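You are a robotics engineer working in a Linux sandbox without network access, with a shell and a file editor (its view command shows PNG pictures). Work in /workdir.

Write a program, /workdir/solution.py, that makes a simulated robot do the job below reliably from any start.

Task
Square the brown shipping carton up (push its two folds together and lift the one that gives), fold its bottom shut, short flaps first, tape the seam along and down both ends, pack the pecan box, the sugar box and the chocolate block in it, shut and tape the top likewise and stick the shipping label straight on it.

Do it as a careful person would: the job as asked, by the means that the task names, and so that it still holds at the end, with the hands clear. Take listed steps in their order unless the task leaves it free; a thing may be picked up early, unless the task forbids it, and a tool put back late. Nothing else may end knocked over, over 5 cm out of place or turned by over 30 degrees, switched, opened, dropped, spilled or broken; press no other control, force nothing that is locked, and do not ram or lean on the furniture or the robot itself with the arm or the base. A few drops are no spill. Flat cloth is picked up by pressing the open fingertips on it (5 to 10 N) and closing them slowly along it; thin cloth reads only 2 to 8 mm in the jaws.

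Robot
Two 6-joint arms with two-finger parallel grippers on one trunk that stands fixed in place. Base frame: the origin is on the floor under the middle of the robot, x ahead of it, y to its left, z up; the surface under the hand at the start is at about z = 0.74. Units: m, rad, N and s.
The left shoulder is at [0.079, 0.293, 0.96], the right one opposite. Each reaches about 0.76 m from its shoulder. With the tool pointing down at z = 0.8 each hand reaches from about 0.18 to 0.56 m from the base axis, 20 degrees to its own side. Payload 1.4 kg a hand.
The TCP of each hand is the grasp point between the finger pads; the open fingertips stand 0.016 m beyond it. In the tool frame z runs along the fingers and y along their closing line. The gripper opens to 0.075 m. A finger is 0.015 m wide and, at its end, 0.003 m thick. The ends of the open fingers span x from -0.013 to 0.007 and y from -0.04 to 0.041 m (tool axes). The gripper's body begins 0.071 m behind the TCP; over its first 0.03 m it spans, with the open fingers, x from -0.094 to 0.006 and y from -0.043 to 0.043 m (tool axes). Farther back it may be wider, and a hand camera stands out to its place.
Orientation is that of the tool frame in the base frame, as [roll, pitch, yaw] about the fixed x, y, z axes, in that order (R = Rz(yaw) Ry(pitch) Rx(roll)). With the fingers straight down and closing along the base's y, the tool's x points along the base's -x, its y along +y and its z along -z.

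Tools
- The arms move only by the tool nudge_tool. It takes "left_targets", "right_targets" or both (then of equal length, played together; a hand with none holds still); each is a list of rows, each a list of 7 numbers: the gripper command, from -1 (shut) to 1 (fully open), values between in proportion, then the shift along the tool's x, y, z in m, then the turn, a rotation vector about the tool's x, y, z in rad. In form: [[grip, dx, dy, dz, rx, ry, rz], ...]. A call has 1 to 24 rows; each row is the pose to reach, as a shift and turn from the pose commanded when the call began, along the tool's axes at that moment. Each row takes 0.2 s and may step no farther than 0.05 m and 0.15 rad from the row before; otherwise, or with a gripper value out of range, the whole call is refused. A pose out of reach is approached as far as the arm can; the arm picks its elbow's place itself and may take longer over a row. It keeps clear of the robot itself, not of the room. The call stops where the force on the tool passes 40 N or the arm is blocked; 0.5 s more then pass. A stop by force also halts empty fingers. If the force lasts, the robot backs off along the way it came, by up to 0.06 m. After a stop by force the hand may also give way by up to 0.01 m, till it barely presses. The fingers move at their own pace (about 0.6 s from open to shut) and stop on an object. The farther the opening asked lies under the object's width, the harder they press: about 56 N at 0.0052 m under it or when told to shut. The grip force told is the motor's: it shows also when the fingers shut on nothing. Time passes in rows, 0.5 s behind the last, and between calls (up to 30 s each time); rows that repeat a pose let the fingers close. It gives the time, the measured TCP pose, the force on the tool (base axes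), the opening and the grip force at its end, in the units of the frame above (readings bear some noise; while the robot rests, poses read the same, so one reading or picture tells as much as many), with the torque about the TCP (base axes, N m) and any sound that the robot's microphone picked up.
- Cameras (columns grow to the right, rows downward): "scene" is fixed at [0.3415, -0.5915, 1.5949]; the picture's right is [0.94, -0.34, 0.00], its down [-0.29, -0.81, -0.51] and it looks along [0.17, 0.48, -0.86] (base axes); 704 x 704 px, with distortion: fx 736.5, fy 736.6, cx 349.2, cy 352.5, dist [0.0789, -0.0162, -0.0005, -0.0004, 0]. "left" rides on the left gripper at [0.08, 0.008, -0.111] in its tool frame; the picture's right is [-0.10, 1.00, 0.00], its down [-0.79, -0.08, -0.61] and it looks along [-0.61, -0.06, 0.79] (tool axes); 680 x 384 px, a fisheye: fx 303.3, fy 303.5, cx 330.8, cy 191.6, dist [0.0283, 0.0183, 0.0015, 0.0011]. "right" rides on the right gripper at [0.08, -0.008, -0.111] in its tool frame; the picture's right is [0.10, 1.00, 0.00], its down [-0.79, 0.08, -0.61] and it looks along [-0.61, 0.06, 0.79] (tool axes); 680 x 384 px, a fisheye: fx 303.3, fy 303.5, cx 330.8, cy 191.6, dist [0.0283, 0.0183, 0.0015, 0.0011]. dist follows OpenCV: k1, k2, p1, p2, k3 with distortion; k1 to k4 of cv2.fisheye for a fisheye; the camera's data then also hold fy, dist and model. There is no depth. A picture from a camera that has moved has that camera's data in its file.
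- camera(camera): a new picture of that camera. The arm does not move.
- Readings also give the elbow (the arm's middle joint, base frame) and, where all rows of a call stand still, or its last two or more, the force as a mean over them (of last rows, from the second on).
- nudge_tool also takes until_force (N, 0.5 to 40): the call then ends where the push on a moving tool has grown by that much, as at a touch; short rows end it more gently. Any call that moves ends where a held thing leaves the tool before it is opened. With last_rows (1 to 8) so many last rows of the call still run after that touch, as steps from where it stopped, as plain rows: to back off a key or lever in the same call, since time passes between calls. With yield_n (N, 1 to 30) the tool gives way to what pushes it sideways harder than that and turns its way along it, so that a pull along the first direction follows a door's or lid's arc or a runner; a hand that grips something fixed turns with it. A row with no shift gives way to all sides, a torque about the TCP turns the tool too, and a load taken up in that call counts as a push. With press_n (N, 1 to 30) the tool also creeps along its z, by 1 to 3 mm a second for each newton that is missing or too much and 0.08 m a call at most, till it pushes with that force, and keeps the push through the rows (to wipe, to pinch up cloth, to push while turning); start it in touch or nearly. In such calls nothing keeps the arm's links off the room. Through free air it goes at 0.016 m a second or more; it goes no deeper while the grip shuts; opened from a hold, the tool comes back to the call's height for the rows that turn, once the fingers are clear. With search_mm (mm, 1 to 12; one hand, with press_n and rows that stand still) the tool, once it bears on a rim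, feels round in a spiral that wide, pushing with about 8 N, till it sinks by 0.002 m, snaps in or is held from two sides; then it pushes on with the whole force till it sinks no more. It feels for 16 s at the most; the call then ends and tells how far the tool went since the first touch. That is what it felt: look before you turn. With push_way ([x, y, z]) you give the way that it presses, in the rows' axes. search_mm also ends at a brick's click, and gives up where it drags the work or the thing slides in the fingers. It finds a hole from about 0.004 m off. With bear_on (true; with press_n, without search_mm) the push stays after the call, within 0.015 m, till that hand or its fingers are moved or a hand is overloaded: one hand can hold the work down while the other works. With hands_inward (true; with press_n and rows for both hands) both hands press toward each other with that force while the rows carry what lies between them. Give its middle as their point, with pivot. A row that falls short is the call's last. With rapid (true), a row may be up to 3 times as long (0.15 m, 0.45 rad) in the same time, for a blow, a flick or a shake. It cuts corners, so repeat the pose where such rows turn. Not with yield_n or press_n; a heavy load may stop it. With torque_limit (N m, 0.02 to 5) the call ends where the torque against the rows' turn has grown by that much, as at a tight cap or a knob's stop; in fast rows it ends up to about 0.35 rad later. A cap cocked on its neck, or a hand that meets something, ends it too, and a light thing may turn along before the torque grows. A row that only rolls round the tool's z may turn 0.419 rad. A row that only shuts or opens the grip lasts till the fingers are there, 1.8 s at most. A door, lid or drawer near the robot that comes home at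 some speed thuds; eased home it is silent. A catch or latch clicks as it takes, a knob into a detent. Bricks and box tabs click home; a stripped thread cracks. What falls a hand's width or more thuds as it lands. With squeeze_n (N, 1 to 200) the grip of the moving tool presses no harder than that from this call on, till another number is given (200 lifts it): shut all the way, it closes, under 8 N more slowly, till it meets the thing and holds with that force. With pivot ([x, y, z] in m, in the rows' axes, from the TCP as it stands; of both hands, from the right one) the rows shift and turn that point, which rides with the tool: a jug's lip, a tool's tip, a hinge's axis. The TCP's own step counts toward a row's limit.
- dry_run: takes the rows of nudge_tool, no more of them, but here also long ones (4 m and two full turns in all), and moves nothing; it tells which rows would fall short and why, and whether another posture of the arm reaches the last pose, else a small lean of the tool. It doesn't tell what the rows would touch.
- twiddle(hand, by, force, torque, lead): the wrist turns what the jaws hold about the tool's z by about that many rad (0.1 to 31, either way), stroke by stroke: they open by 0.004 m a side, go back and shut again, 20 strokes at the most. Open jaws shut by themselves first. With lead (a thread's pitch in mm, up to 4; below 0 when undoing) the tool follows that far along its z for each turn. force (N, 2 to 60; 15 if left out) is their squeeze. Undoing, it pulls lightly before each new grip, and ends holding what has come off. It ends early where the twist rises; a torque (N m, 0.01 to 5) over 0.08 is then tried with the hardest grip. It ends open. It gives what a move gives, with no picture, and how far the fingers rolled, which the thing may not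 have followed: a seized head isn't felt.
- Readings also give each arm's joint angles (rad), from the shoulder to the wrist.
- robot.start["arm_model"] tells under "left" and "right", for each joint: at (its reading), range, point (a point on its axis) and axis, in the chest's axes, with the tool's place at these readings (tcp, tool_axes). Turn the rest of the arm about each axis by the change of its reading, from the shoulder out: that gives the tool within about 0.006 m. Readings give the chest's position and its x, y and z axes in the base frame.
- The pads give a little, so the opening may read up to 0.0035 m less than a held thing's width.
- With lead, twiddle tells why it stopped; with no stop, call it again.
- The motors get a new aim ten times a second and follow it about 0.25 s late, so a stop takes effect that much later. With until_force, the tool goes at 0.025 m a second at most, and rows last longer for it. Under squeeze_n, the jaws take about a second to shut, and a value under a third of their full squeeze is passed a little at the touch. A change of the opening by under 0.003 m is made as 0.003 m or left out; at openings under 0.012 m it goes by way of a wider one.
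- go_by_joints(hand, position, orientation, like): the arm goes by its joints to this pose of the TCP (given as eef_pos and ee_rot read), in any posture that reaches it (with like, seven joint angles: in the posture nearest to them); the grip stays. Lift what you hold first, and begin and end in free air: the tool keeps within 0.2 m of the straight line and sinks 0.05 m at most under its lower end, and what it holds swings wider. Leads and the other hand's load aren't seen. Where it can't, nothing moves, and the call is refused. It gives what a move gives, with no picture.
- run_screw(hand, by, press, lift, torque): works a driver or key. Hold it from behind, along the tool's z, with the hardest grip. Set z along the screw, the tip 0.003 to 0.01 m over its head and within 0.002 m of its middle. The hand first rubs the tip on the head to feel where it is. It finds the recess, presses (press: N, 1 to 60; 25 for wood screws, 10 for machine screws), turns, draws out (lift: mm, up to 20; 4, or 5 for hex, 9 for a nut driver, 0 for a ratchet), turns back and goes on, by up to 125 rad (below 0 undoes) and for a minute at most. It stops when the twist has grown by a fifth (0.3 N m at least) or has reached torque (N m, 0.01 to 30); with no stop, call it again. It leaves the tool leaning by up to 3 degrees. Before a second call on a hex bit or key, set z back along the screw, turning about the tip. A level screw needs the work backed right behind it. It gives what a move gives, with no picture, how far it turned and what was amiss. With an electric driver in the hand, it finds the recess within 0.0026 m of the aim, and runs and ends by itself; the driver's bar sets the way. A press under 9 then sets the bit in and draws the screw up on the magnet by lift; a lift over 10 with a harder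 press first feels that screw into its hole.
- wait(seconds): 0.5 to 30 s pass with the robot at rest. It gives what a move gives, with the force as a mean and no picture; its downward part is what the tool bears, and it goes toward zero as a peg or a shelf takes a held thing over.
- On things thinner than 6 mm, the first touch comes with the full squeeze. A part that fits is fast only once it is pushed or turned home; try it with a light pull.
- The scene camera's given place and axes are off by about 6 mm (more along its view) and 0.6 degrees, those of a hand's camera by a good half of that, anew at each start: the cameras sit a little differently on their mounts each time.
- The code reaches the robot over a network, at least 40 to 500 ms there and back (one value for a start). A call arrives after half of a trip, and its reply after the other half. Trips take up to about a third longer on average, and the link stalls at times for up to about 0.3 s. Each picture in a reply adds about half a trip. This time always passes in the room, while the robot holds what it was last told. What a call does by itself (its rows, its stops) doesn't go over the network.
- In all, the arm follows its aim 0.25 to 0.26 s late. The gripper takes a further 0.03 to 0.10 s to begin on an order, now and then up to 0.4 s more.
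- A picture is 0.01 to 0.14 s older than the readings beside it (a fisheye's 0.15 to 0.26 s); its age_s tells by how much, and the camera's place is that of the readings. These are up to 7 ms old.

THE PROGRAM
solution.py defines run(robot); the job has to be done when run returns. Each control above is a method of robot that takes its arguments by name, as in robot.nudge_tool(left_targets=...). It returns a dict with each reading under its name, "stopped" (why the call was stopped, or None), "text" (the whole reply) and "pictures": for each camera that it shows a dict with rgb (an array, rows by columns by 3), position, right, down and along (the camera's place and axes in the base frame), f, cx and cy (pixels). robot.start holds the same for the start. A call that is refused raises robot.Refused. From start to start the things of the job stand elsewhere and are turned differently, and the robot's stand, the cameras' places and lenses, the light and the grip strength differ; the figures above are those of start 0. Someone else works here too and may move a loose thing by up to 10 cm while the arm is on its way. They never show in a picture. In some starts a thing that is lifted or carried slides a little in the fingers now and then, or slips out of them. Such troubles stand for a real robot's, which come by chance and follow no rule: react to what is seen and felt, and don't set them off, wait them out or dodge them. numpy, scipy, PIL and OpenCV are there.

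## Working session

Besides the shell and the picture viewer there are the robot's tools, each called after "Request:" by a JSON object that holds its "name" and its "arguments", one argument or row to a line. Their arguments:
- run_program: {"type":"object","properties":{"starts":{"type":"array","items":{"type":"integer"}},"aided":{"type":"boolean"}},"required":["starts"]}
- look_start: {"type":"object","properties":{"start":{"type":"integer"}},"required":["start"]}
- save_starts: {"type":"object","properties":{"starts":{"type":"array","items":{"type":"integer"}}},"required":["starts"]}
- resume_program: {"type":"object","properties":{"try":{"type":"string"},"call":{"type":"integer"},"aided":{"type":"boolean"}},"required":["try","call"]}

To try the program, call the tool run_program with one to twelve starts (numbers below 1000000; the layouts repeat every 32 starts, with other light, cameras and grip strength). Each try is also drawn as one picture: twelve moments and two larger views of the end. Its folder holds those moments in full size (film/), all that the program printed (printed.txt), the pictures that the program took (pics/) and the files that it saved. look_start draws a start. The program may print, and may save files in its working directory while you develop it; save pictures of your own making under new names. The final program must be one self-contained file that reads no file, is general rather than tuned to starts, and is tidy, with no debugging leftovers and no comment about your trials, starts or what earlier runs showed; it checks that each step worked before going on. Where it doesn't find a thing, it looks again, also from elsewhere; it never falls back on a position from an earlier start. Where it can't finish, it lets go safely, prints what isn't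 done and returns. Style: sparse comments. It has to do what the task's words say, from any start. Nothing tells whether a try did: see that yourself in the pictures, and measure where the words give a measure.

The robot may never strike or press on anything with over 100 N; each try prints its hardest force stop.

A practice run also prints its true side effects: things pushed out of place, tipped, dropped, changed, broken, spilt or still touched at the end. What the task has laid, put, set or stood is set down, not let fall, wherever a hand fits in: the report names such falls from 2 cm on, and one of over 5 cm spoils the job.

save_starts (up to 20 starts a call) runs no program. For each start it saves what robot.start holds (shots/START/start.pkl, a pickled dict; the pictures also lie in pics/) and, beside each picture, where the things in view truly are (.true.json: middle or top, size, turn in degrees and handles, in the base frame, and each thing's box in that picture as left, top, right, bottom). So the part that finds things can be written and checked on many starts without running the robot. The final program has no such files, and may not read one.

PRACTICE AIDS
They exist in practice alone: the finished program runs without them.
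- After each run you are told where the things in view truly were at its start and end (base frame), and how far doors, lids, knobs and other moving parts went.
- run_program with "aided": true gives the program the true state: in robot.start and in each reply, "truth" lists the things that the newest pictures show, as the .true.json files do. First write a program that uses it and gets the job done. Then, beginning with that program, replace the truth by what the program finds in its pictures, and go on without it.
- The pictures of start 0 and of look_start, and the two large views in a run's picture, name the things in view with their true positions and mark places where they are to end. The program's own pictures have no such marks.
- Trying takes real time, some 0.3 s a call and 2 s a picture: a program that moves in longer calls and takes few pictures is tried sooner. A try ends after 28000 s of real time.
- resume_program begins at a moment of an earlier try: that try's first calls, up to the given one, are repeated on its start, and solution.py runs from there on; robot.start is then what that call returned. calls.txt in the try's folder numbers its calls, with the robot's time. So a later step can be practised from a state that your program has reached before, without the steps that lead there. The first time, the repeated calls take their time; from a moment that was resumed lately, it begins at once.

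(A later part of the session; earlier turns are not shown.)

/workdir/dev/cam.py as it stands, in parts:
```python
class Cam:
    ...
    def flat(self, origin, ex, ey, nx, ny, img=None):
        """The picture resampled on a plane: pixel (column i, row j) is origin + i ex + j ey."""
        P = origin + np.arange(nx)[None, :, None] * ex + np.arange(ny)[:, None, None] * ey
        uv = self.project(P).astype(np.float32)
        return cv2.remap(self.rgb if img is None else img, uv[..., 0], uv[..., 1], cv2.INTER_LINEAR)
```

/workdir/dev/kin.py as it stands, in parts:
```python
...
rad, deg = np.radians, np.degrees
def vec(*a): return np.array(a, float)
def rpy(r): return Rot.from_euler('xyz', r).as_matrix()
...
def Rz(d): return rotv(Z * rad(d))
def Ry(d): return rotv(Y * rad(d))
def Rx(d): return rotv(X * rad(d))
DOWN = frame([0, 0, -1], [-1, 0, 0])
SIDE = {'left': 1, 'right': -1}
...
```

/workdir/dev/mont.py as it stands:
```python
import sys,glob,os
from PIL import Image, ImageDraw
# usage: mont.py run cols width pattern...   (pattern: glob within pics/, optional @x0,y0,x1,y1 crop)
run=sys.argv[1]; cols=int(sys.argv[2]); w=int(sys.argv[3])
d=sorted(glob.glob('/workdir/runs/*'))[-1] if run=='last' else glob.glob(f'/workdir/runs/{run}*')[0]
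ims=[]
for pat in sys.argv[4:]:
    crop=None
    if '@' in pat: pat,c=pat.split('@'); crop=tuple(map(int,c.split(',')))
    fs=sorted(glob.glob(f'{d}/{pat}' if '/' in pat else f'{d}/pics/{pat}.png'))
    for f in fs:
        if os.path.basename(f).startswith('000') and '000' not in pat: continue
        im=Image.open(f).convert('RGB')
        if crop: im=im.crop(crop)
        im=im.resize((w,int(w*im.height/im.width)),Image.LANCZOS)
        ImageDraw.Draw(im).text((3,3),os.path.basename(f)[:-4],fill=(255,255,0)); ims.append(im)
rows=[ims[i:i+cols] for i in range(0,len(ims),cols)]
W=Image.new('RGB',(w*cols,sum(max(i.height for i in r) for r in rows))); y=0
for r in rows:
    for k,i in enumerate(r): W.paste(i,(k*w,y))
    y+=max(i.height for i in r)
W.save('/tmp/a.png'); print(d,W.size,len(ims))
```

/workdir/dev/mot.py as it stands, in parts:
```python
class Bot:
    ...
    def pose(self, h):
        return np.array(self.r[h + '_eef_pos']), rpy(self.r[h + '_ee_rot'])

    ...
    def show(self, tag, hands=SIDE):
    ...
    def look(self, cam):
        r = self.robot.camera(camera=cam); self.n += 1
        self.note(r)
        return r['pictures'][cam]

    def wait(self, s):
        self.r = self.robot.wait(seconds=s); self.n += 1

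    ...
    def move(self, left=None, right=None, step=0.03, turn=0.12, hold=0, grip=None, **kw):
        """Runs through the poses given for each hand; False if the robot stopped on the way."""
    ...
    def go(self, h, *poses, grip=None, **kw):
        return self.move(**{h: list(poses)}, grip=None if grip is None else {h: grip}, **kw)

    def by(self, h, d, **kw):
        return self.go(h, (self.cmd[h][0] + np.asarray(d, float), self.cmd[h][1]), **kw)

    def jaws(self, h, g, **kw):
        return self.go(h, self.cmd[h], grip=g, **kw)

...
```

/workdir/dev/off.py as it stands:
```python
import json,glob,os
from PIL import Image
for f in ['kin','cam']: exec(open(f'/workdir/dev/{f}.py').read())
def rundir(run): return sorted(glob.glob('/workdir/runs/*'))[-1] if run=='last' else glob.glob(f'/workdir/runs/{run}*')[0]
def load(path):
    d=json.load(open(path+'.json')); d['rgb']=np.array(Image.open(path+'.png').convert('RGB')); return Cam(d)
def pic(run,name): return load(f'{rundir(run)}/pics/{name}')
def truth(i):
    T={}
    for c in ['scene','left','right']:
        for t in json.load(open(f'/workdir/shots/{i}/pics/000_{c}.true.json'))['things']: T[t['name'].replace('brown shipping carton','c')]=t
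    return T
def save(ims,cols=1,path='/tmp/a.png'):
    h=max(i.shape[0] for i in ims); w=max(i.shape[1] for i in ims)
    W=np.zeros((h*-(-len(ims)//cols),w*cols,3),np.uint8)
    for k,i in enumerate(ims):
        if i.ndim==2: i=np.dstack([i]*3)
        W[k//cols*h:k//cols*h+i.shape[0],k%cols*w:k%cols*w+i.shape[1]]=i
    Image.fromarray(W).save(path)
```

View /tmp/a.png

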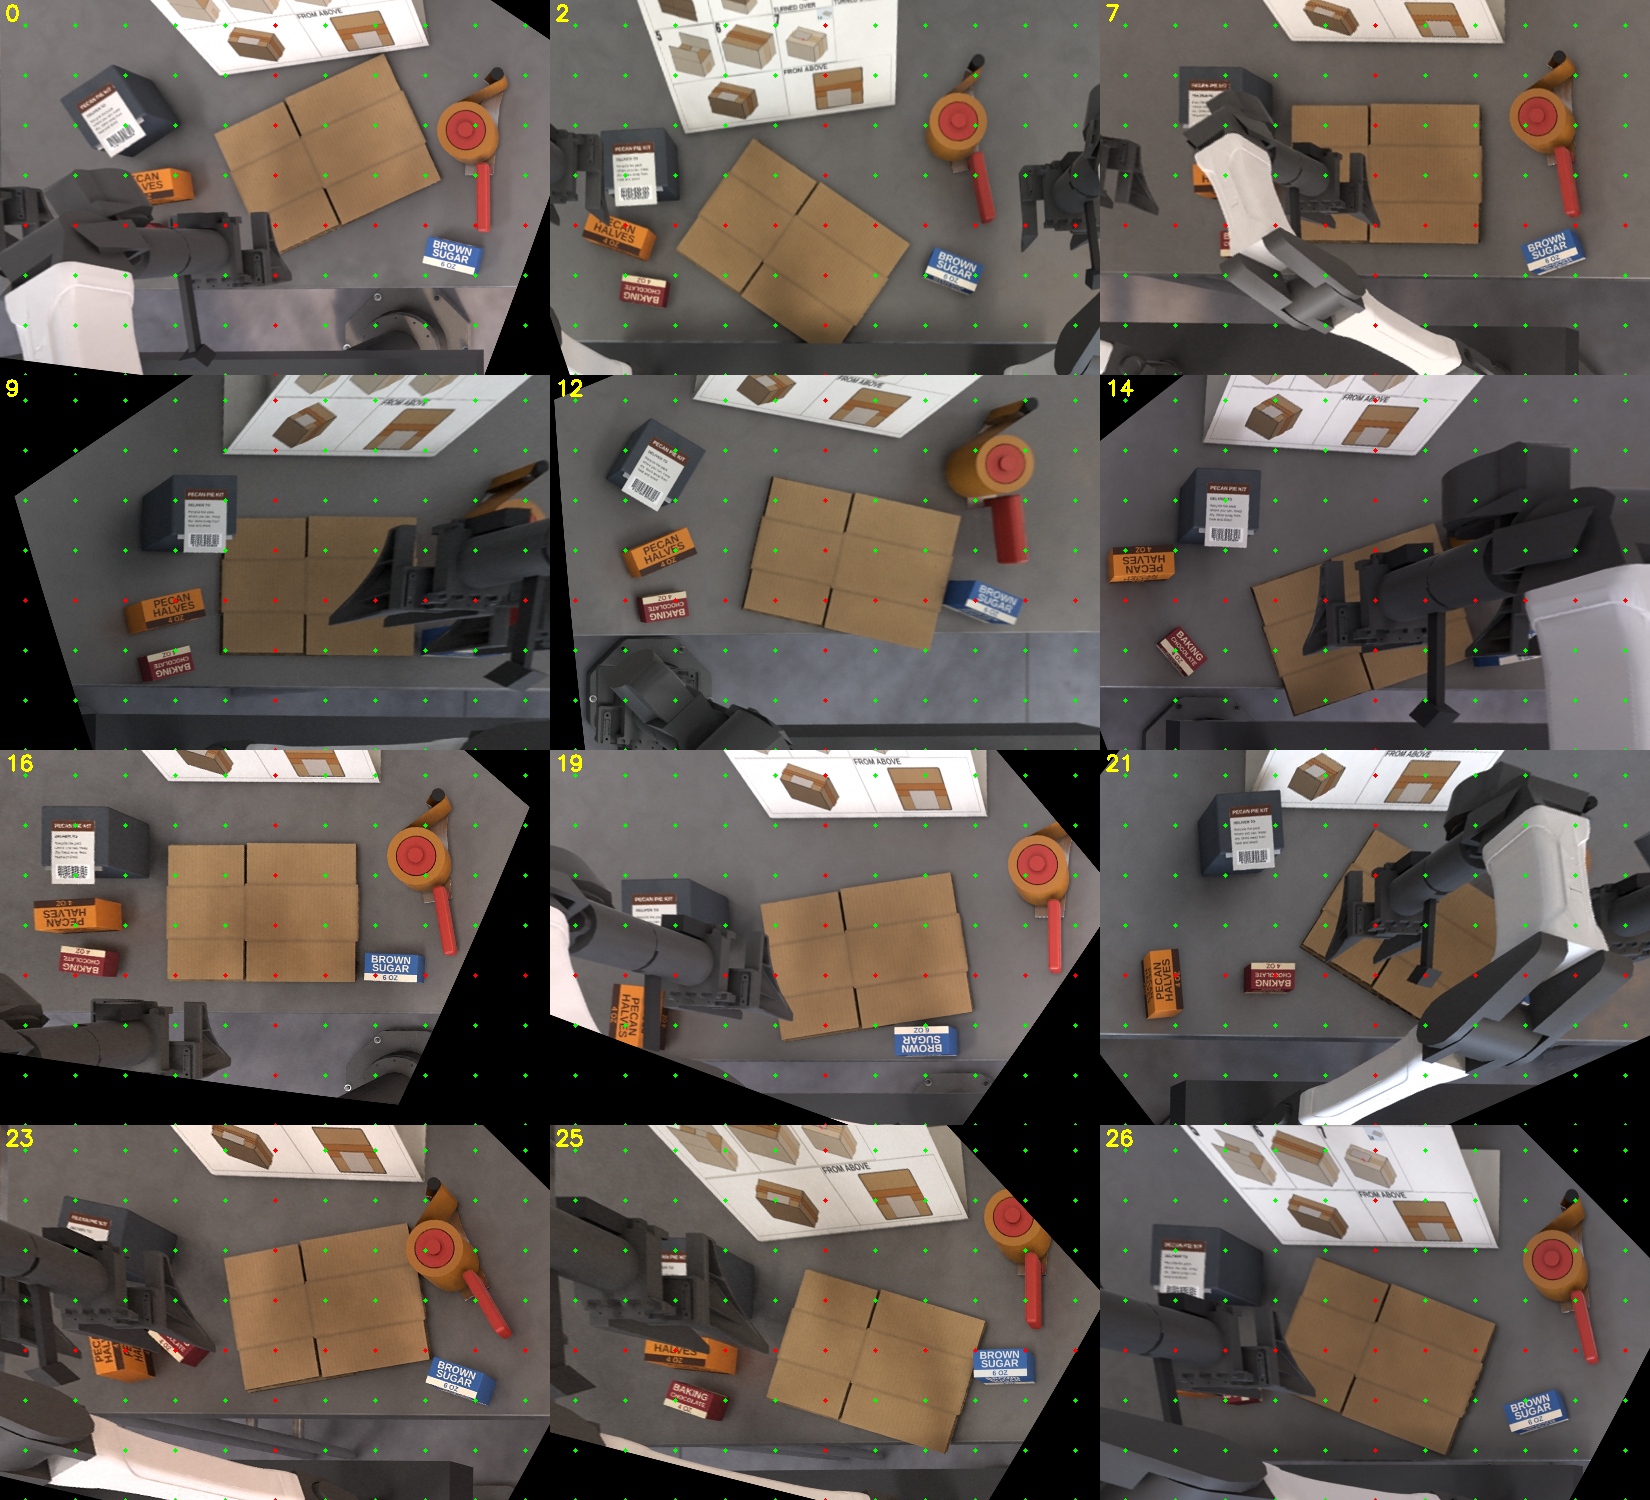

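```bash
cd /workdir; cat >> dev/mot.py <<'EOF'

def tell(b, *cams):
    b.truth = {}
    for c in cams: b.look(c)
    T = b.truth
    s = ' '.join('%s=%.0f' % (''.join(w[0] for w in n.split()[1:]), t['now']) for n, t in T.items() if 'now' in t)
    for n in ('c', 'c inside'):
        if n in T: s += ' %s %s y%s t%s' % (n, T[n].get('centre', T[n].get('top')), T[n]['yaw'], T[n].get('tilt'))
    print('   T:', s)
EOF
cat > dev/e3.py <<'EOF'
def run(robot):
    b = Bot(robot)
    cx, yl = 0.425, 0.21
    RL = Rx(-28)@DOWN; RR = Rx(45)@DOWN
    tip = lambda p, R: (p - 0.016*R[:,2], R)
    b.move(left=[tip(vec(cx,yl+0.015,0.86),RL), tip(vec(cx,yl+0.015,0.76),RL)], right=[tip(vec(cx,yl-0.38-0.02,0.86),RR), tip(vec(cx,yl-0.38-0.02,0.76),RR)], grip={'left':-1,'right':-1})
    b.show('pre'); tell(b,'scene','left','right')
    for h in SIDE:
        b.by(h,-0.04*Z,until_force=4); b.show('touch',[h]); print(b.r['text'][:200] if h=='left' else '')
        b.go(h,b.cmd[h],hold=1); b.show('still',[h])
    b.by('left',vec(0,-0.012,0)); b.show('l',['left'])
    z0=b.pose('right')[0][2]+0.016*RR[2,2]; print('z0',z0)
    y0=yl-0.22
    b.go('right',tip(vec(cx,y0-0.16+0.02,z0+0.001),RR),step=0.008); b.show('push'); tell(b,'scene','right')
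    for th in [15,30,60,90,105]:
        r=0.14
        b.go('right',*[tip(vec(cx,y0-r*np.cos(rad(t)),z0+r*np.sin(rad(t))),RR) for t in (th-10,th)],step=0.015); b.show('arc%d'%th); tell(b,'scene')
    b.by('right',vec(0,-0.08,0),step=0.01); b.show('back'); tell(b,'scene','right')
    b.wait(3); tell(b,'scene')
EOF
cat dev/kin.py dev/mot.py dev/e3.py > solution.py
```

```text
(no output)
```

Request:
{"name": "run_program", "arguments": {
  "starts": [27],
  "aided": true
}}

```text
start 27: the program ran to its end; ended at 27 s after 27 calls; force stops 0; side effects: none; picture: runs/005_start27/film.png
truly, at the start (base frame, m): brown shipping carton middle [0.425, 0.1, 0.742], turned -90.0 degrees; pecan box middle [0.436, 0.316, 0.762], turned 87.0 degrees; brown shipping carton inside top [0.375, 0.1, 0.823], turned -90.0 degrees; sugar box middle [0.275, -0.273, 0.762], turned 75.0 degrees; chocolate block middle [0.29, 0.36, 0.753], turned -92.0 degrees; shipping label middle [0.518, 0.31, 0.815], turned -90.0 degrees; brown shipping carton back bottom flap middle [0.329, -0.06, 0.751], turned to 0.0 degrees (shut 90.0, open 0.0); brown shipping carton right bottom flap middle [0.333, -0.09, 0.745], turned to -0.0 degrees (shut 90.0, open 0.0); brown shipping carton left bottom flap middle [0.333, 0.13, 0.748], turned to 0.0 degrees (shut 90.0, open 0.0); brown shipping carton back wall middle [0.425, -0.06, 0.751], turned to 178.0 degrees (shut 90.0, open 0.0); brown shipping carton front bottom flap middle [0.329, 0.1, 0.742], turned to 0.0 degrees (shut 90.0, open 0.0); brown shipping carton left wall middle [0.425, 0.13, 0.748], turned to 2.0 degrees (shut 90.0, open 0.0); label feeder middle [0.544, 0.31, 0.777], turned -90.0 degrees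; brown shipping carton right wall middle [0.425, -0.09, 0.745], turned to 2.0 degrees (shut 90.0, open 0.0); brown shipping carton left top flap middle [0.517, 0.13, 0.748], turned to 0.0 degrees (shut 90.0, open 0.0); brown shipping carton back top flap middle [0.521, -0.06, 0.751], turned to 0.0 degrees (shut 90.0, open 0.0)
truly, at the end (base frame, m): brown shipping carton middle [0.425, 0.1, 0.742], turned -90.0 degrees; pecan box middle [0.436, 0.316, 0.762], turned 87.0 degrees; brown shipping carton inside top [0.375, 0.1, 0.823], turned -90.0 degrees; sugar box middle [0.275, -0.273, 0.762], turned 75.0 degrees; chocolate block middle [0.29, 0.36, 0.753], turned -92.0 degrees; shipping label middle [0.518, 0.31, 0.815], turned -90.0 degrees; brown shipping carton left wall middle [0.425, 0.13, 0.748], turned to 2.0 degrees (shut 90.0, open 0.0); brown shipping carton left bottom flap middle [0.333, 0.13, 0.748], turned to 0.0 degrees (shut 90.0, open 0.0); brown shipping carton left top flap middle [0.517, 0.13, 0.748], turned to 0.0 degrees (shut 90.0, open 0.0); label feeder middle [0.544, 0.31, 0.777], turned -90.0 degrees; brown shipping carton back wall middle [0.425, -0.06, 0.751], turned to 178.0 degrees (shut 90.0, open 0.0); brown shipping carton front bottom flap middle [0.329, 0.1, 0.742], turned to 0.0 degrees (shut 90.0, open 0.0); brown shipping carton front top flap middle [0.521, 0.1, 0.742], turned to 0.0 degrees (shut 90.0, open 0.0); brown shipping carton right wall middle [0.425, -0.09, 0.745], turned to 2.0 degrees (shut 90.0, open 0.0); brown shipping carton back top flap middle [0.521, -0.06, 0.751], turned to 0.0 degrees (shut 90.0, open 0.0); brown shipping carton back bottom flap middle [0.329, -0.06, 0.751], turned to 0.0 degrees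 (shut 90.0, open 0.0)
truly, parts that move: brown shipping carton back bottom flap turns from 90 (shut) to 0 (open) degrees: 0 at the start, 0 to 0 on the way, 0 at the end; brown shipping carton right bottom flap turns from 90 (shut) to 0 (open) degrees: -0 at the start, -0 to -0 on the way, -0 at the end; brown shipping carton left bottom flap turns from 90 (shut) to 0 (open) degrees: 0 at the start, 0 to 0 on the way, 0 at the end; brown shipping carton back wall turns from 90 (shut) to 0 (open) degrees: 178 at the start, 178 to 178 on the way, 178 at the end; brown shipping carton front bottom flap turns from 90 (shut) to 0 (open) degrees: 0 at the start, 0 to 0 on the way, 0 at the end; brown shipping carton left wall turns from 90 (shut) to 0 (open) degrees: 2 at the start, 2 to 2 on the way, 2 at the end; brown shipping carton right wall turns from 90 (shut) to 0 (open) degrees: 2 at the start, 2 to 2 on the way, 2 at the end; brown shipping carton left top flap turns from 90 (shut) to 0 (open) degrees: 0 at the start, 0 to 0 on the way, 0 at the end
lies on the row's line, as far along as the tool got

#8 still t=9 | r p[ 0.425 -0.201  0.776] e[0 0 0] a[ 0.  -0.  -0.1] F[-1. -0.  0.] w0.0000
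#9 l t=10 | l p[0.425 0.221 0.784] e[ 0  1 -1] a[ 0.  -0.1  0. ] F[ 3.  0. -1.] w0.0000
z0 0.7652862915010152
#10 push t=11 | l p[0.425 0.221 0.783] e[-1  1 -2] a[0. 0. 0.] F[-0.  1.  1.] w0.0000 | r p[ 0.423 -0.163  0.773] e[-2 -1 -4] a[-0.4  0.2  0.1] F[-1. -1.  0.] w0.0000
   T: rw=2 lw=2 bw=178 rbf=-0 lbf=0 ltf=0 btf=0 bbf=0 fbf=0 c [0.425, 0.1, 0.742] y-90.0 t0 c inside [0.375, 0.1, 0.823] y-90.0 tNone
#13 arc15 t=13 | l p[0.425 0.221 0.783] e[-1  1 -2] a[0. 0. 0.] F[ 1.  0. -0.] w0.0000 | r p[ 0.424 -0.157  0.807] e[-1 -1 -5] a[-0.3 -0.1  0.1] F[ 2. -0. -1.] w0.0000
   T: rw=2 lw=2 bw=178 lbf=0 ltf=0 rbf=-0 btf=0 bbf=0 fbf=0 c [0.425, 0.1, 0.742] y-90.0 t0 c inside [0.375, 0.1, 0.823] y-90.0 tNone
#15 arc30 t=15 | l p[0.425 0.221 0.783] e[-1  1 -2] a[0. 0. 0.] F[-0. -0. -0.] w0.0000 | r p[ 0.424 -0.144  0.841] e[-1 -2 -6] a[-0.3 -0.1  0.1] F[-0.  0. -2.] w0.0000
   T: lw=2 rw=2 bw=178 lbf=0 ltf=0 rbf=-0 btf=0 fbf=0 ftf=0 c [0.425, 0.1, 0.742] y-90.0 t0 c inside [0.375, 0.1, 0.823] y-90.0 tNone
#17 arc60 t=17 | l p[0.425 0.221 0.783] e[-1  1 -2] a[0. 0. 0.] F[ 1.  1. -1.] w0.0000 | r p[ 0.425 -0.092  0.89 ] e[ 0 -1 -8] a[-0.5 -0.   0.1] F[ 2.  1. -0.] w0.0000
   T: lw=2 lbf=0 ltf=0 bw=178 rw=2 fbf=0 ftf=0 rtf=-0 btf=0 c [0.425, 0.1, 0.742] y-90.0 t0 c inside [0.375, 0.1, 0.823] y-90.0 tNone
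#19 arc90 t=19 | l p[0.425 0.221 0.783] e[-1  1 -2] a[0. 0. 0.] F[-1. -1. -1.] w0.0000 | r p[ 0.422 -0.021  0.914] e[-3  0 -2] a[-0.3 -0.2  0.2] F[-3.  0. -1.] w0.0000
   T: lw=2 lbf=0 ltf=0 fbf=0 bw=178 rw=2 btf=0 bbf=0 rtf=-0 c [0.425, 0.1, 0.742] y-90.0 t0 c inside [0.375, 0.1, 0.823] y-90.0 tNone
#21 arc105 t=20 | l p[0.425 0.221 0.783] e[-1  1 -2] a[0. 0. 0.] F[1. 0. 0.] w0.0000 | r p[0.423 0.015 0.91 ] e[-2  0 -2] a[-0.3 -0.1  0.2] F[-2.  0. -0.] w0.0000
   T: lw=2 lbf=0 ltf=0 fbf=0 ftf=0 bw=178 rw=2 btf=0 bbf=0 c [0.425, 0.1, 0.742] y-90.0 t0 c inside [0.375, 0.1, 0.823] y-90.0 tNone
#23 back t=23 | l p[0.425 0.221 0.783] e[-1  1 -2] a[0. 0. 0.] F[-0. -1.  1.] w0.0000 | r p[ 0.427 -0.065  0.907] e[ 2  0 -5] a[-0.7 -0.1 -0.1] F[ 2.  0. -1.] w0.0000
   T: lw=2 lbf=0 ltf=0 bw=178 fbf=0 rw=2 btf=0 bbf=0 rtf=-0 ftf=0 c [0.425, 0.1, 0.742] y-90.0 t0 c inside [0.375, 0.1, 0.823] y-90.0 tNone
   T: lw=2 lbf=0 ltf=0 bw=178 fbf=0 ftf=0 rw=2 btf=0 bbf=0 c [0.425, 0.1, 0.742] y-90.0 t0 c inside [0.375, 0.1, 0.823] y-90.0 tNone
```

```bash
cd /workdir; head -42 runs/005_start27/printed.txt | cut -c1-330 | grep -v '^$' | head -24;  ls runs/005_start27/pics/*.png | xargs -n1 basename | tr '\n' ' '; python3 dev/mont.py last 2 680 '00?_left' '00?_right' '00?_scene@0,100,704,600' '01?_right'
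```

```text
#1 pre t=3 | l p[0.428 0.232 0.784] e[3 0 9] a[ 0.2 -0.1  0.3] F[-5. -2.  5.] w0.0000 | r p[ 0.426 -0.202  0.775] e[1 0 3] a[-0.2 -0.4  0.1] F[-1. -0.  3.] w0.0000
   T: lw=2 ltf=0 lbf=0 bw=178 ftf=0 fbf=0 btf=0 bbf=0 rw=2 rbf=-0 c [0.425, 0.1, 0.742] y-90.0 t0 c inside [0.375, 0.1, 0.823] y-90.0 tNone
#5 touch t=5 | l p[0.426 0.232 0.786] e[0 0 0] a[0. 0. 0.] F[ 1. -1.  1.] w0.0000 STOP stopped in row 1 (left hand): the force on the tool changed by as much as was asked; the commanded pose now lies on the row's line, as far along as the tool got
time: 5.3
left_eef_pos: [0.4257, 0.2321, 0.7856]
left_ee_rot: [-2.651, -0.005, -3.14]
left_contact_force: [0.6, -0.8, 1.1]
left_torque: [-0.01, 0.03, 0.03]
left_width: 0.0
left_gripper_force: 43.9
lef
#6 still t=6 | l p[0.426 0.232 0.784] e[ 0  0 -2] a[ 0.  -0.1  0.1] F[0. 0. 1.] w0.0000
#7 touch t=8 | r p[ 0.425 -0.201  0.776] e[0 0 0] a[0. 0. 0.] F[-0. -1. -1.] w0.0000 STOP stopped in row 1 (right hand): the force on the tool changed by as much as was asked; the commanded pose now lies on the row's line, as far along as the tool got
#8 still t=9 | r p[ 0.425 -0.201  0.776] e[0 0 0] a[ 0.  -0.  -0.1] F[-1. -0.  0.] w0.0000
#9 l t=10 | l p[0.425 0.221 0.784] e[ 0  1 -1] a[ 0.  -0.1  0. ] F[ 3.  0. -1.] w0.0000
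z0 0.7652862915010152
#10 push t=11 | l p[0.425 0.221 0.783] e[-1  1 -2] a[0. 0. 0.] F[-0.  1.  1.] w0.0000 | r p[ 0.423 -0.163  0.773] e[-2 -1 -4] a[-0.4  0.2  0.1] F[-1. -1.  0.] w0.0000
   T: rw=2 lw=2 bw=178 rbf=-0 lbf=0 ltf=0 btf=0 bbf=0 fbf=0 c [0.425, 0.1, 0.742] y-90.0 t0 c inside [0.375, 0.1, 0.823] y-90.0 tNone
#13 arc15 t=13 | l p[0.425 0.221 0.783] e[-1  1 -2] a[0. 0. 0.] F[ 1.  0. -0.] w0.0000 | r p[ 0.424 -0.157  0.807] e[-1 -1 -5] a[-0.3 -0.1  0.1] F[ 2. -0. -1.] w0.0000
   T: rw=2 lw=2 bw=178 lbf=0 ltf=0 rbf=-0 btf=0 bbf=0 fbf=0 c [0.425, 0.1, 0.742] y-90.0 t0 c inside [0.375, 0.1, 0.823] y-90.0 tNone
#15 arc30 t=15 | l p[0.425 0.221 0.783] e[-1  1 -2] a[0. 0. 0.] F[-0. -0. -0.] w0.0000 | r p[ 0.424 -0.144  0.841] e[-1 -2 -6] a[-0.3 -0.1  0.1] F[-0.  0. -2.] w0.0000
   T: lw=2 rw=2 bw=178 lbf=0 ltf=0 rbf=-0 btf=0 fbf=0 ftf=0 c [0.425, 0.1, 0.742] y-90.0 t0 c inside [0.375, 0.1, 0.823] y-90.0 tNone
#17 arc60 t=17 | l p[0.425 0.221 0.783] e[-1  1 -2] a[0. 0. 0.] F[ 1.  1. -1.] w0.0000 | r p[ 0.425 -0.092  0.89 ] e[ 0 -1 -8] a[-0.5 -0.   0.1] F[ 2.  1. -0.] w0.0000
   T: lw=2 lbf=0 ltf=0 bw=178 rw=2 fbf=0 ftf=0 rtf=-0 btf=0 c [0.425, 0.1, 0.742] y-90.0 t0 c inside [0.375, 0.1, 0.823] y-90.0 tNone
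000_left.png 000_right.png 000_scene.png 002_scene.png 003_left.png 004_right.png 012_scene.png 013_right.png 015_scene.png 017_scene.png 019_scene.png 021_scene.png 023_scene.png 025_scene.png 026_right.png 028_scene.png /workdir/runs/005_start27 (1360, 866) 4
```

View /tmp/a.png

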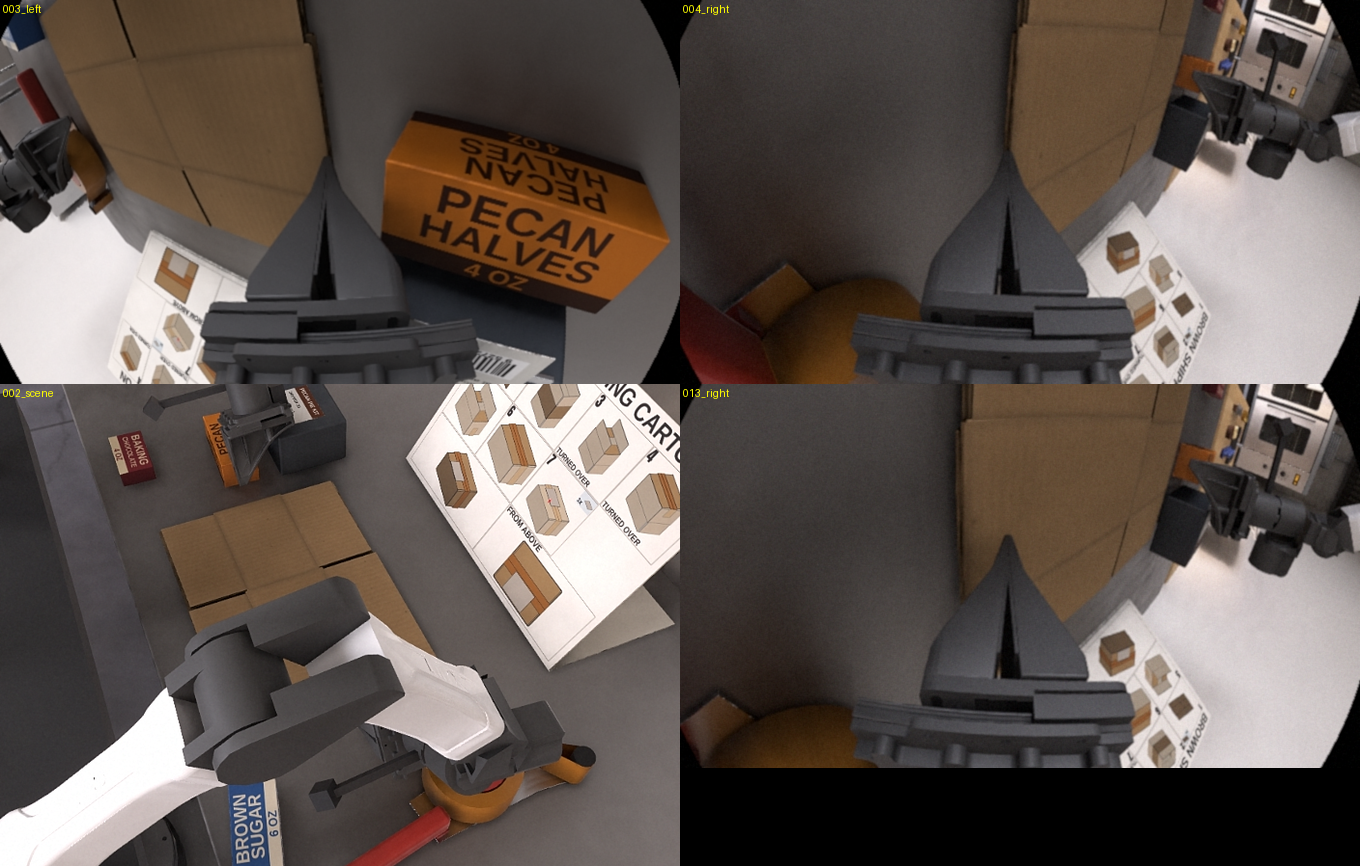

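```bash
cd /workdir; cat > dev/e3.py <<'EOF'
def run(robot):
    b = Bot(robot)
    cx, yl = 0.425, 0.21
    RL = Rx(-20)@DOWN; RR = Rx(40)@DOWN
    tip = lambda p, R: (p - 0.016*R[:,2], R)
    b.move(left=[tip(vec(cx,yl+0.012,0.86),RL), tip(vec(cx,yl+0.012,0.77),RL)], right=[tip(vec(cx,yl-0.38-0.015,0.86),RR), tip(vec(cx,yl-0.38-0.015,0.77),RR)], grip={'left':-1,'right':-1})
    b.show('pre')
    for i in range(4):
        b.move(**{h:(b.cmd[h][0]-0.011*Z,b.cmd[h][1]) for h in SIDE},hold=2); b.show('dn')
    tell(b,'left','right')
    b.by('left',vec(0,-0.012,0)); b.show('l',['left'])
    z0=b.pose('right')[0][2]+0.016*RR[2,2]; print('z0',z0)
    y0=yl-0.22
    b.go('right',tip(vec(cx,y0-0.16+0.02,z0-0.003),RR),step=0.008); b.show('push'); tell(b,'scene','right')
    for th in [15,30,60,90,105]:
        r=0.14
        b.go('right',*[tip(vec(cx,y0-r*np.cos(rad(t)),z0+r*np.sin(rad(t))),RR) for t in (th-10,th)],step=0.015); b.show('arc%d'%th); tell(b,'scene')
    b.by('right',vec(0,-0.08,0),step=0.01); b.show('back'); tell(b,'scene','right')
    b.wait(3); tell(b,'scene')
    print('.'*3000)
EOF
cat dev/kin.py dev/mot.py dev/e3.py > solution.py
```

```text
(no output)
```

Request:
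{"name": "run_program", "arguments": {
  "starts": [27],
  "aided": true
}}

```text
start 27: the program ran to its end; ended at 27 s after 26 calls; force stops 1, the hardest at 40 N; side effects: none; picture: runs/006_start27/film.png
truly, at the start (base frame, m): brown shipping carton middle [0.425, 0.1, 0.742], turned -90.0 degrees; pecan box middle [0.436, 0.316, 0.762], turned 87.0 degrees; brown shipping carton inside top [0.375, 0.1, 0.823], turned -90.0 degrees; sugar box middle [0.275, -0.273, 0.762], turned 75.0 degrees; chocolate block middle [0.29, 0.36, 0.753], turned -92.0 degrees; shipping label middle [0.518, 0.31, 0.815], turned -90.0 degrees; brown shipping carton back bottom flap middle [0.329, -0.06, 0.751], turned to 0.0 degrees (shut 90.0, open 0.0); brown shipping carton right bottom flap middle [0.333, -0.09, 0.745], turned to -0.0 degrees (shut 90.0, open 0.0); brown shipping carton left bottom flap middle [0.333, 0.13, 0.748], turned to 0.0 degrees (shut 90.0, open 0.0); brown shipping carton back wall middle [0.425, -0.06, 0.751], turned to 178.0 degrees (shut 90.0, open 0.0); brown shipping carton front bottom flap middle [0.329, 0.1, 0.742], turned to 0.0 degrees (shut 90.0, open 0.0); brown shipping carton left wall middle [0.425, 0.13, 0.748], turned to 2.0 degrees (shut 90.0, open 0.0); label feeder middle [0.544, 0.31, 0.777], turned -90.0 degrees; brown shipping carton right wall middle [0.425, -0.09, 0.745], turned to 2.0 degrees (shut 90.0, open 0.0); brown shipping carton left top flap middle [0.517, 0.13, 0.748], turned to 0.0 degrees (shut 90.0, open 0.0); brown shipping carton back top flap middle [0.521, -0.06, 0.751], turned to 0.0 degrees (shut 90.0, open 0.0)
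truly, at the end (base frame, m): brown shipping carton middle [0.426, 0.103, 0.742], turned -91.0 degrees; pecan box middle [0.436, 0.316, 0.762], turned 87.0 degrees; brown shipping carton inside top [0.377, 0.104, 0.823], turned -91.0 degrees; sugar box middle [0.275, -0.273, 0.762], turned 75.0 degrees; chocolate block middle [0.29, 0.36, 0.753], turned -92.0 degrees; shipping label middle [0.518, 0.31, 0.815], turned -90.0 degrees; brown shipping carton left wall middle [0.427, 0.133, 0.748], turned to 2.0 degrees (shut 90.0, open 0.0); brown shipping carton left bottom flap middle [0.335, 0.134, 0.748], turned to 0.0 degrees (shut 90.0, open 0.0); brown shipping carton left top flap middle [0.519, 0.131, 0.748], turned to 0.0 degrees (shut 90.0, open 0.0); brown shipping carton back wall middle [0.423, -0.057, 0.751], turned to 178.0 degrees (shut 90.0, open 0.0); brown shipping carton right wall middle [0.423, -0.088, 0.745], turned to 2.0 degrees (shut 90.0, open 0.0); brown shipping carton front bottom flap middle [0.33, 0.104, 0.742], turned to 0.0 degrees (shut 90.0, open 0.0); label feeder middle [0.544, 0.31, 0.777], turned -90.0 degrees; brown shipping carton back top flap middle [0.52, -0.059, 0.751], turned to 0.0 degrees (shut 90.0, open 0.0); brown shipping carton right top flap middle [0.515, -0.089, 0.745], turned to 0.0 degrees (shut 90.0, open 0.0); brown shipping carton back bottom flap middle [0.327, -0.055, 0.751], turned to 0.0 degrees (shut 90.0, open 0.0)
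truly, parts that move: brown shipping carton back bottom flap turns from 90 (shut) to 0 (open) degrees: 0 at the start, 0 to 0 on the way, 0 at the end; brown shipping carton right bottom flap turns from 90 (shut) to 0 (open) degrees: -0 at the start, -0 to -0 on the way, -0 at the end; brown shipping carton left bottom flap turns from 90 (shut) to 0 (open) degrees: 0 at the start, 0 to 0 on the way, 0 at the end; brown shipping carton back wall turns from 90 (shut) to 0 (open) degrees: 178 at the start, 178 to 178 on the way, 178 at the end; brown shipping carton front bottom flap turns from 90 (shut) to 0 (open) degrees: 0 at the start, 0 to 0 on the way, 0 at the end; brown shipping carton left wall turns from 90 (shut) to 0 (open) degrees: 2 at the start, 2 to 2 on the way, 2 at the end; brown shipping carton right wall turns from 90 (shut) to 0 (open) degrees: 2 at the start, 2 to 2 on the way, 2 at the end; brown shipping carton left top flap turns from 90 (shut) to 0 (open) degrees: 0 at the start, 0 to 0 on the way, 0 at the end
..................................................................................................................................................................................................................................................................................................................................................................................................................................................................................................................................................................................................................................................................................................................................................................................................................................................................................................................................................................................................................................................................................................................................................................................................................................................................................................................................................................................................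.................................................................................................................................................................................................................................................................................................................................................................................................................................................................................................................................................................................................................................................................................................................................................................................................................................................................................................................................................................................................................................................................................................................................................................................................
```

```bash
cd /workdir; grep -v '^\.\.\.' runs/006_start27/printed.txt | cut -c1-260 | head -14;  python3 dev/mont.py last 2 680 '0*_left' '0*_right'
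```

```text
#1 pre t=3 | l p[0.427 0.228 0.789] e[2 1 4] a[ 0.2 -0.4  0.1] F[-1. -2.  0.] w0.0000 | r p[ 0.426 -0.196  0.785] e[ 1 -1  3] a[ 0.  -0.2 -0.1] F[-1. -0.  1.] w0.0000
#2 dn t=4 | l p[0.425 0.228 0.778] e[0 1 4] a[ 0.2 -0.3  0.1] F[ 0. -0.  1.] w0.0000 | r p[ 0.425 -0.196  0.773] e[0 0 2] a[ 0.   0.1 -0.1] F[-1.  0.  1.] w0.0000
#3 dn t=6 | l p[0.426 0.228 0.778] e[ 1  1 15] a[ 0.2 -0.4  0.1] F[-3. -0.  7.] w0.0000 | r p[ 0.426 -0.194  0.769] e[1 1 9] a[ 0.3 -0.1  0. ] F[-2. -0.  5.] w0.0000
#4 dn t=7 | l p[0.426 0.228 0.777] e[ 1  1 25] a[ 0.1 -0.4  0.1] F[-6.  1. 12.] w0.0000 | r p[ 0.428 -0.192  0.767] e[ 3  3 18] a[ 1.3 -0.8 -0. ] F[-3.  1.  7.] w0.0000
#5 dn t=8 | l p[0.427 0.222 0.78 ] e[0 0 0] a[0. 0. 0.] F[-9. -0. 20.] w0.0000 | r p[ 0.436 -0.191  0.768] e[0 0 0] a[0. 0. 0.] F[-5.  1. 10.] w0.0000 STOP stopped in row 3 (left hand): the force on the tool passed its limit at 40 N (the readings are from afte
   T: lw=2 rw=2 rtf=-0 ltf=0 lbf=0 bw=178 rbf=-0 btf=0 c [0.425, 0.1, 0.742] y-90.0 t0 c inside [0.375, 0.1, 0.823] y-90.0 tNone
#8 l t=9 | l p[0.429 0.214 0.777] e[ 2  5 -3] a[ 0.6 -0.5  0.1] F[0. 1. 0.] w0.0000
z0 0.7557432889100963
#9 push t=11 | l p[0.428 0.213 0.777] e[ 1  4 -2] a[ 0.6 -0.5  0.1] F[-0. -0. -0.] w0.0000 | r p[ 0.425 -0.162  0.76 ] e[ 0 -2 -5] a[-0.7 -0.5  0. ] F[ 0. -0. -0.] w0.0000
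   T: rw=2 lw=2 bw=178 ltf=0 lbf=0 rbf=-0 btf=0 bbf=0 ftf=0 fbf=0 c [0.426, 0.103, 0.745] y-91.0 t2 c inside [0.376, 0.101, 0.826] y-91.0 tNone
#12 arc15 t=13 | l p[0.428 0.213 0.777] e[ 1  4 -2] a[ 0.6 -0.5  0.1] F[ 0. -0.  0.] w0.0000 | r p[ 0.421 -0.157  0.795] e[-4 -2 -9] a[-0.7  0.6 -0.2] F[-2. -1. -0.] w0.0000
   T: lw=2 rw=2 bw=178 lbf=0 ltf=0 rbf=-0 btf=0 bbf=0 fbf=0 ftf=0 c [0.426, 0.103, 0.742] y-91.0 t0 c inside [0.377, 0.104, 0.823] y-91.0 tNone
#14 arc30 t=14 | l p[0.428 0.213 0.777] e[ 1  4 -3] a[ 0.6 -0.5  0.1] F[ 1. -0. -1.] w0.0000 | r p[ 0.423 -0.142  0.828] e[-2  0 -9] a[-0.6  0.7  0. ] F[-0.  0. -0.] w0.0000
   T: lw=2 rw=2 bw=178 lbf=0 ltf=0 rbf=-0 btf=0 fbf=0 ftf=0 c [0.426, 0.103, 0.742] y-91.0 t0 c inside [0.377, 0.104, 0.823] y-91.0 tNone
/workdir/runs/006_start27 (1360, 768) 4
```

View /tmp/a.png

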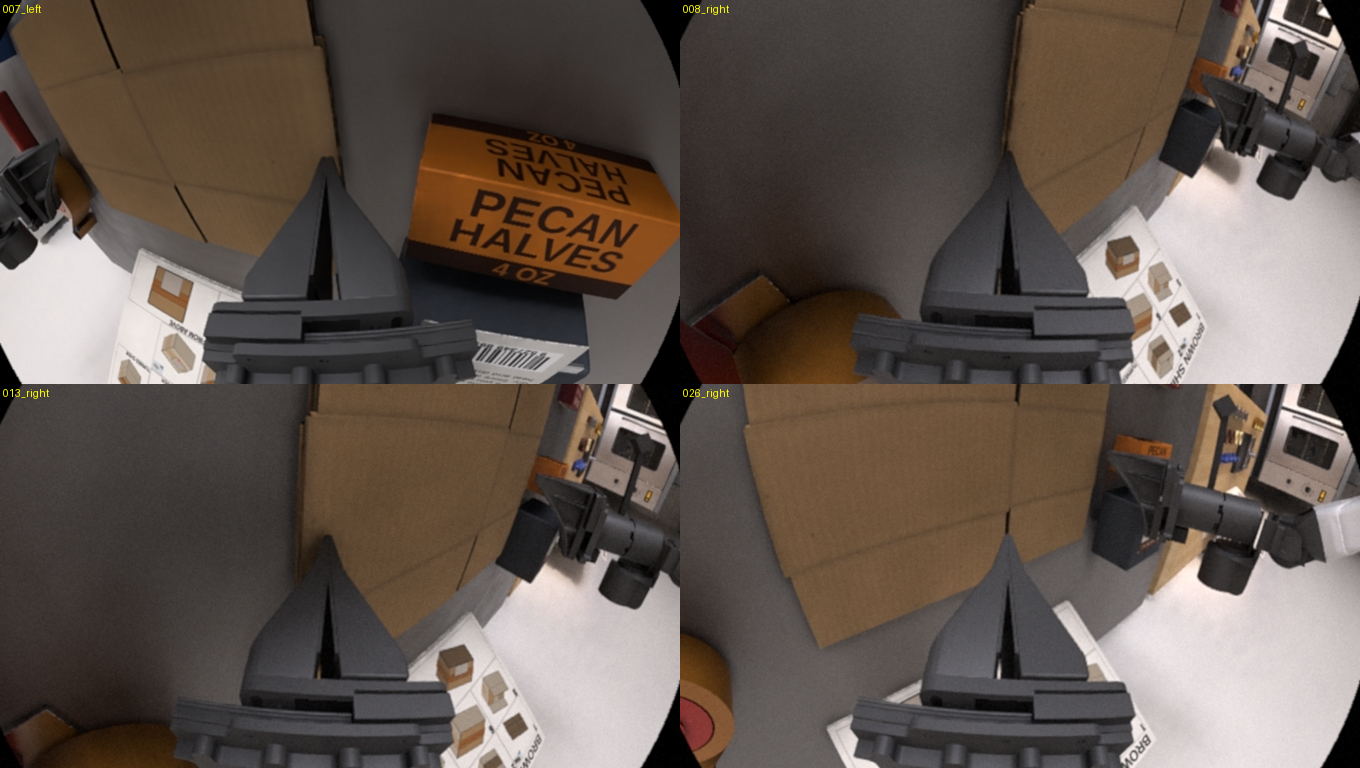

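```bash
cd /workdir; cat > dev/e4.py <<'EOF'
def run(robot):
    b = Bot(robot)
    log=[]
    def snap(h):
        p=dict(b.look(h)); log.append((h,p,{k:v for k,v in b.r.items() if k.startswith(('left','right'))}))
    b.move(left=(vec(0.3,0.35,0.95),DOWN),right=(vec(0.3,-0.35,0.95),DOWN))
    for h in SIDE:
        s=SIDE[h]
        for p,R in [((0.42,0.05,0.97),Ry(-20)),((0.5,0.05,1.0),Ry(-35)),((0.42,0.05,0.97),Ry(-20)),((0.35,0.1,0.95),Ry(0)),((0.45,0.1,0.95),Rx(-30*s)@Ry(-20)),((0.45,0.1,0.95),Rz(-50*s)@Ry(-30)),((0.45,-0.05,0.95),Rz(-90*s)@Ry(-30)),((0.45,0.1,0.95),Rz(-50*s)@Ry(-30)),((0.45,0.1,0.95),Rz(30*s)@Ry(-10)),((0.42,0.0,0.88),Rz(-30*s)@Ry(-10)),((0.5,0.05,0.97),Rz(-40*s)@Ry(-60)),((0.42,0.05,0.97),Ry(-20))]:
            b.go(h,(vec(p[0],p[1]*s+0.02,p[2]),R@DOWN),hold=1); snap(h)
        b.go(h,(vec(0.3,0.35*s,0.95),DOWN))
    b.go('right',(vec(0.36,-0.12,0.85),DOWN)); b.go('left',(vec(0.36,0.10,0.99),Rz(-90)@Ry(-65)@DOWN),(vec(0.38,0.06,1.0),Rz(-90)@Ry(-80)@DOWN)); snap('left')
    b.go('right',(vec(0.36,-0.12,0.85),Rz(90)@DOWN)); snap('left')
    b.jaws('right',-1); snap('left')
    pickle.dump(log,open('log.pkl','wb'))
EOF
cat dev/kin.py dev/mot.py dev/e4.py > solution.py
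```

```text
(no output)
```

Request:
{"name": "run_program", "arguments": {
  "starts": [27]
}}

```text
start 27: the program ran to its end; ended at 84 s after 58 calls; force stops 0; side effects: none; picture: runs/007_start27/film.png
truly, at the start (base frame, m): brown shipping carton middle [0.425, 0.1, 0.742], turned -90.0 degrees; pecan box middle [0.436, 0.316, 0.762], turned 87.0 degrees; brown shipping carton inside top [0.375, 0.1, 0.823], turned -90.0 degrees; sugar box middle [0.275, -0.273, 0.762], turned 75.0 degrees; chocolate block middle [0.29, 0.36, 0.753], turned -92.0 degrees; shipping label middle [0.518, 0.31, 0.815], turned -90.0 degrees; brown shipping carton back bottom flap middle [0.329, -0.06, 0.751], turned to 0.0 degrees (shut 90.0, open 0.0); brown shipping carton right bottom flap middle [0.333, -0.09, 0.745], turned to -0.0 degrees (shut 90.0, open 0.0); brown shipping carton left bottom flap middle [0.333, 0.13, 0.748], turned to 0.0 degrees (shut 90.0, open 0.0); brown shipping carton back wall middle [0.425, -0.06, 0.751], turned to 178.0 degrees (shut 90.0, open 0.0); brown shipping carton front bottom flap middle [0.329, 0.1, 0.742], turned to 0.0 degrees (shut 90.0, open 0.0); brown shipping carton left wall middle [0.425, 0.13, 0.748], turned to 2.0 degrees (shut 90.0, open 0.0); label feeder middle [0.544, 0.31, 0.777], turned -90.0 degrees; brown shipping carton right wall middle [0.425, -0.09, 0.745], turned to 2.0 degrees (shut 90.0, open 0.0); brown shipping carton left top flap middle [0.517, 0.13, 0.748], turned to 0.0 degrees (shut 90.0, open 0.0); brown shipping carton back top flap middle [0.521, -0.06, 0.751], turned to 0.0 degrees (shut 90.0, open 0.0)
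truly, at the end (base frame, m): pecan box middle [0.436, 0.316, 0.762], turned 87.0 degrees; brown shipping carton inside top [0.375, 0.1, 0.823], turned -90.0 degrees; sugar box middle [0.275, -0.273, 0.762], turned 75.0 degrees; shipping label middle [0.518, 0.31, 0.815], turned -90.0 degrees; brown shipping carton right bottom flap middle [0.333, -0.09, 0.745], turned to -0.0 degrees (shut 90.0, open 0.0); brown shipping carton back bottom flap middle [0.329, -0.06, 0.751], turned to 0.0 degrees (shut 90.0, open 0.0); brown shipping carton right wall middle [0.425, -0.09, 0.745], turned to 2.0 degrees (shut 90.0, open 0.0); brown shipping carton back wall middle [0.425, -0.06, 0.751], turned to 178.0 degrees (shut 90.0, open 0.0); brown shipping carton right top flap middle [0.517, -0.09, 0.745], turned to -0.0 degrees (shut 90.0, open 0.0); brown shipping carton back top flap middle [0.521, -0.06, 0.751], turned to 0.0 degrees (shut 90.0, open 0.0); red tape gun middle [0.489, -0.316, 0.769], turned 10.0 degrees; brown shipping carton front bottom flap middle [0.329, 0.1, 0.742], turned to 0.0 degrees (shut 90.0, open 0.0); brown shipping carton left bottom flap middle [0.333, 0.13, 0.748], turned to 0.0 degrees (shut 90.0, open 0.0); brown shipping carton left wall middle [0.425, 0.13, 0.748], turned to 2.0 degrees (shut 90.0, open 0.0); brown shipping carton front top flap middle [0.521, 0.1, 0.742], turned to 0.0 degrees (shut 90.0, open 0.0); brown shipping carton left top flap middle [0.517, 0.13, 0.748], turned to 0.0 degrees (shut 90.0, open 0.0)
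truly, parts that move: brown shipping carton back bottom flap turns from 90 (shut) to 0 (open) degrees: 0 at the start, 0 to 0 on the way, 0 at the end; brown shipping carton right bottom flap turns from 90 (shut) to 0 (open) degrees: -0 at the start, -0 to -0 on the way, -0 at the end; brown shipping carton left bottom flap turns from 90 (shut) to 0 (open) degrees: 0 at the start, 0 to 0 on the way, 0 at the end; brown shipping carton back wall turns from 90 (shut) to 0 (open) degrees: 178 at the start, 178 to 178 on the way, 178 at the end; brown shipping carton front bottom flap turns from 90 (shut) to 0 (open) degrees: 0 at the start, 0 to 0 on the way, 0 at the end; brown shipping carton left wall turns from 90 (shut) to 0 (open) degrees: 2 at the start, 2 to 2 on the way, 2 at the end; brown shipping carton right wall turns from 90 (shut) to 0 (open) degrees: 2 at the start, 2 to 2 on the way, 2 at the end; brown shipping carton left top flap turns from 90 (shut) to 0 (open) degrees: 0 at the start, 0 to 0 on the way, 0 at the end
```

```bash
cd /workdir; cat runs/007_start27/printed.txt; ls runs/007_start27; cat > /tmp/t.py <<'EOF'
exec(open('/workdir/dev/off.py').read())
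import glob
log=pickle.load(open(glob.glob('/workdir/runs/007_start27/**/log.pkl',recursive=True)[0],'rb'))
ims=[]
for k,(h,p,r) in enumerate(log[24:]):
    c=Cam(p); t=np.array(r['right_eef_pos']); R=rpy(r['right_ee_rot']); s=0.0005
    ex=R[:,0] if k==0 else R[:,1]
    o=t-0.15*ex-0.3*R[:,2]+(R[:,1]*0.04 if k==0 else 0)
    im=c.flat(o,ex*s,R[:,2]*s,600,700); im=np.clip((im/255.)**0.55*255,0,255).astype(np.uint8)
    for i in range(0,601,100):
        for j in range(0,701,100): cv2.circle(im,(i,j),2,(255,0,0) if i==300 or j==600 else (0,255,0),-1)
    ims.append(im)
save(ims,3)
EOF
python3 /tmp/t.py
```

```text
calls.txt
film
film.png
log.pkl
pics
printed.txt
solution.py
```

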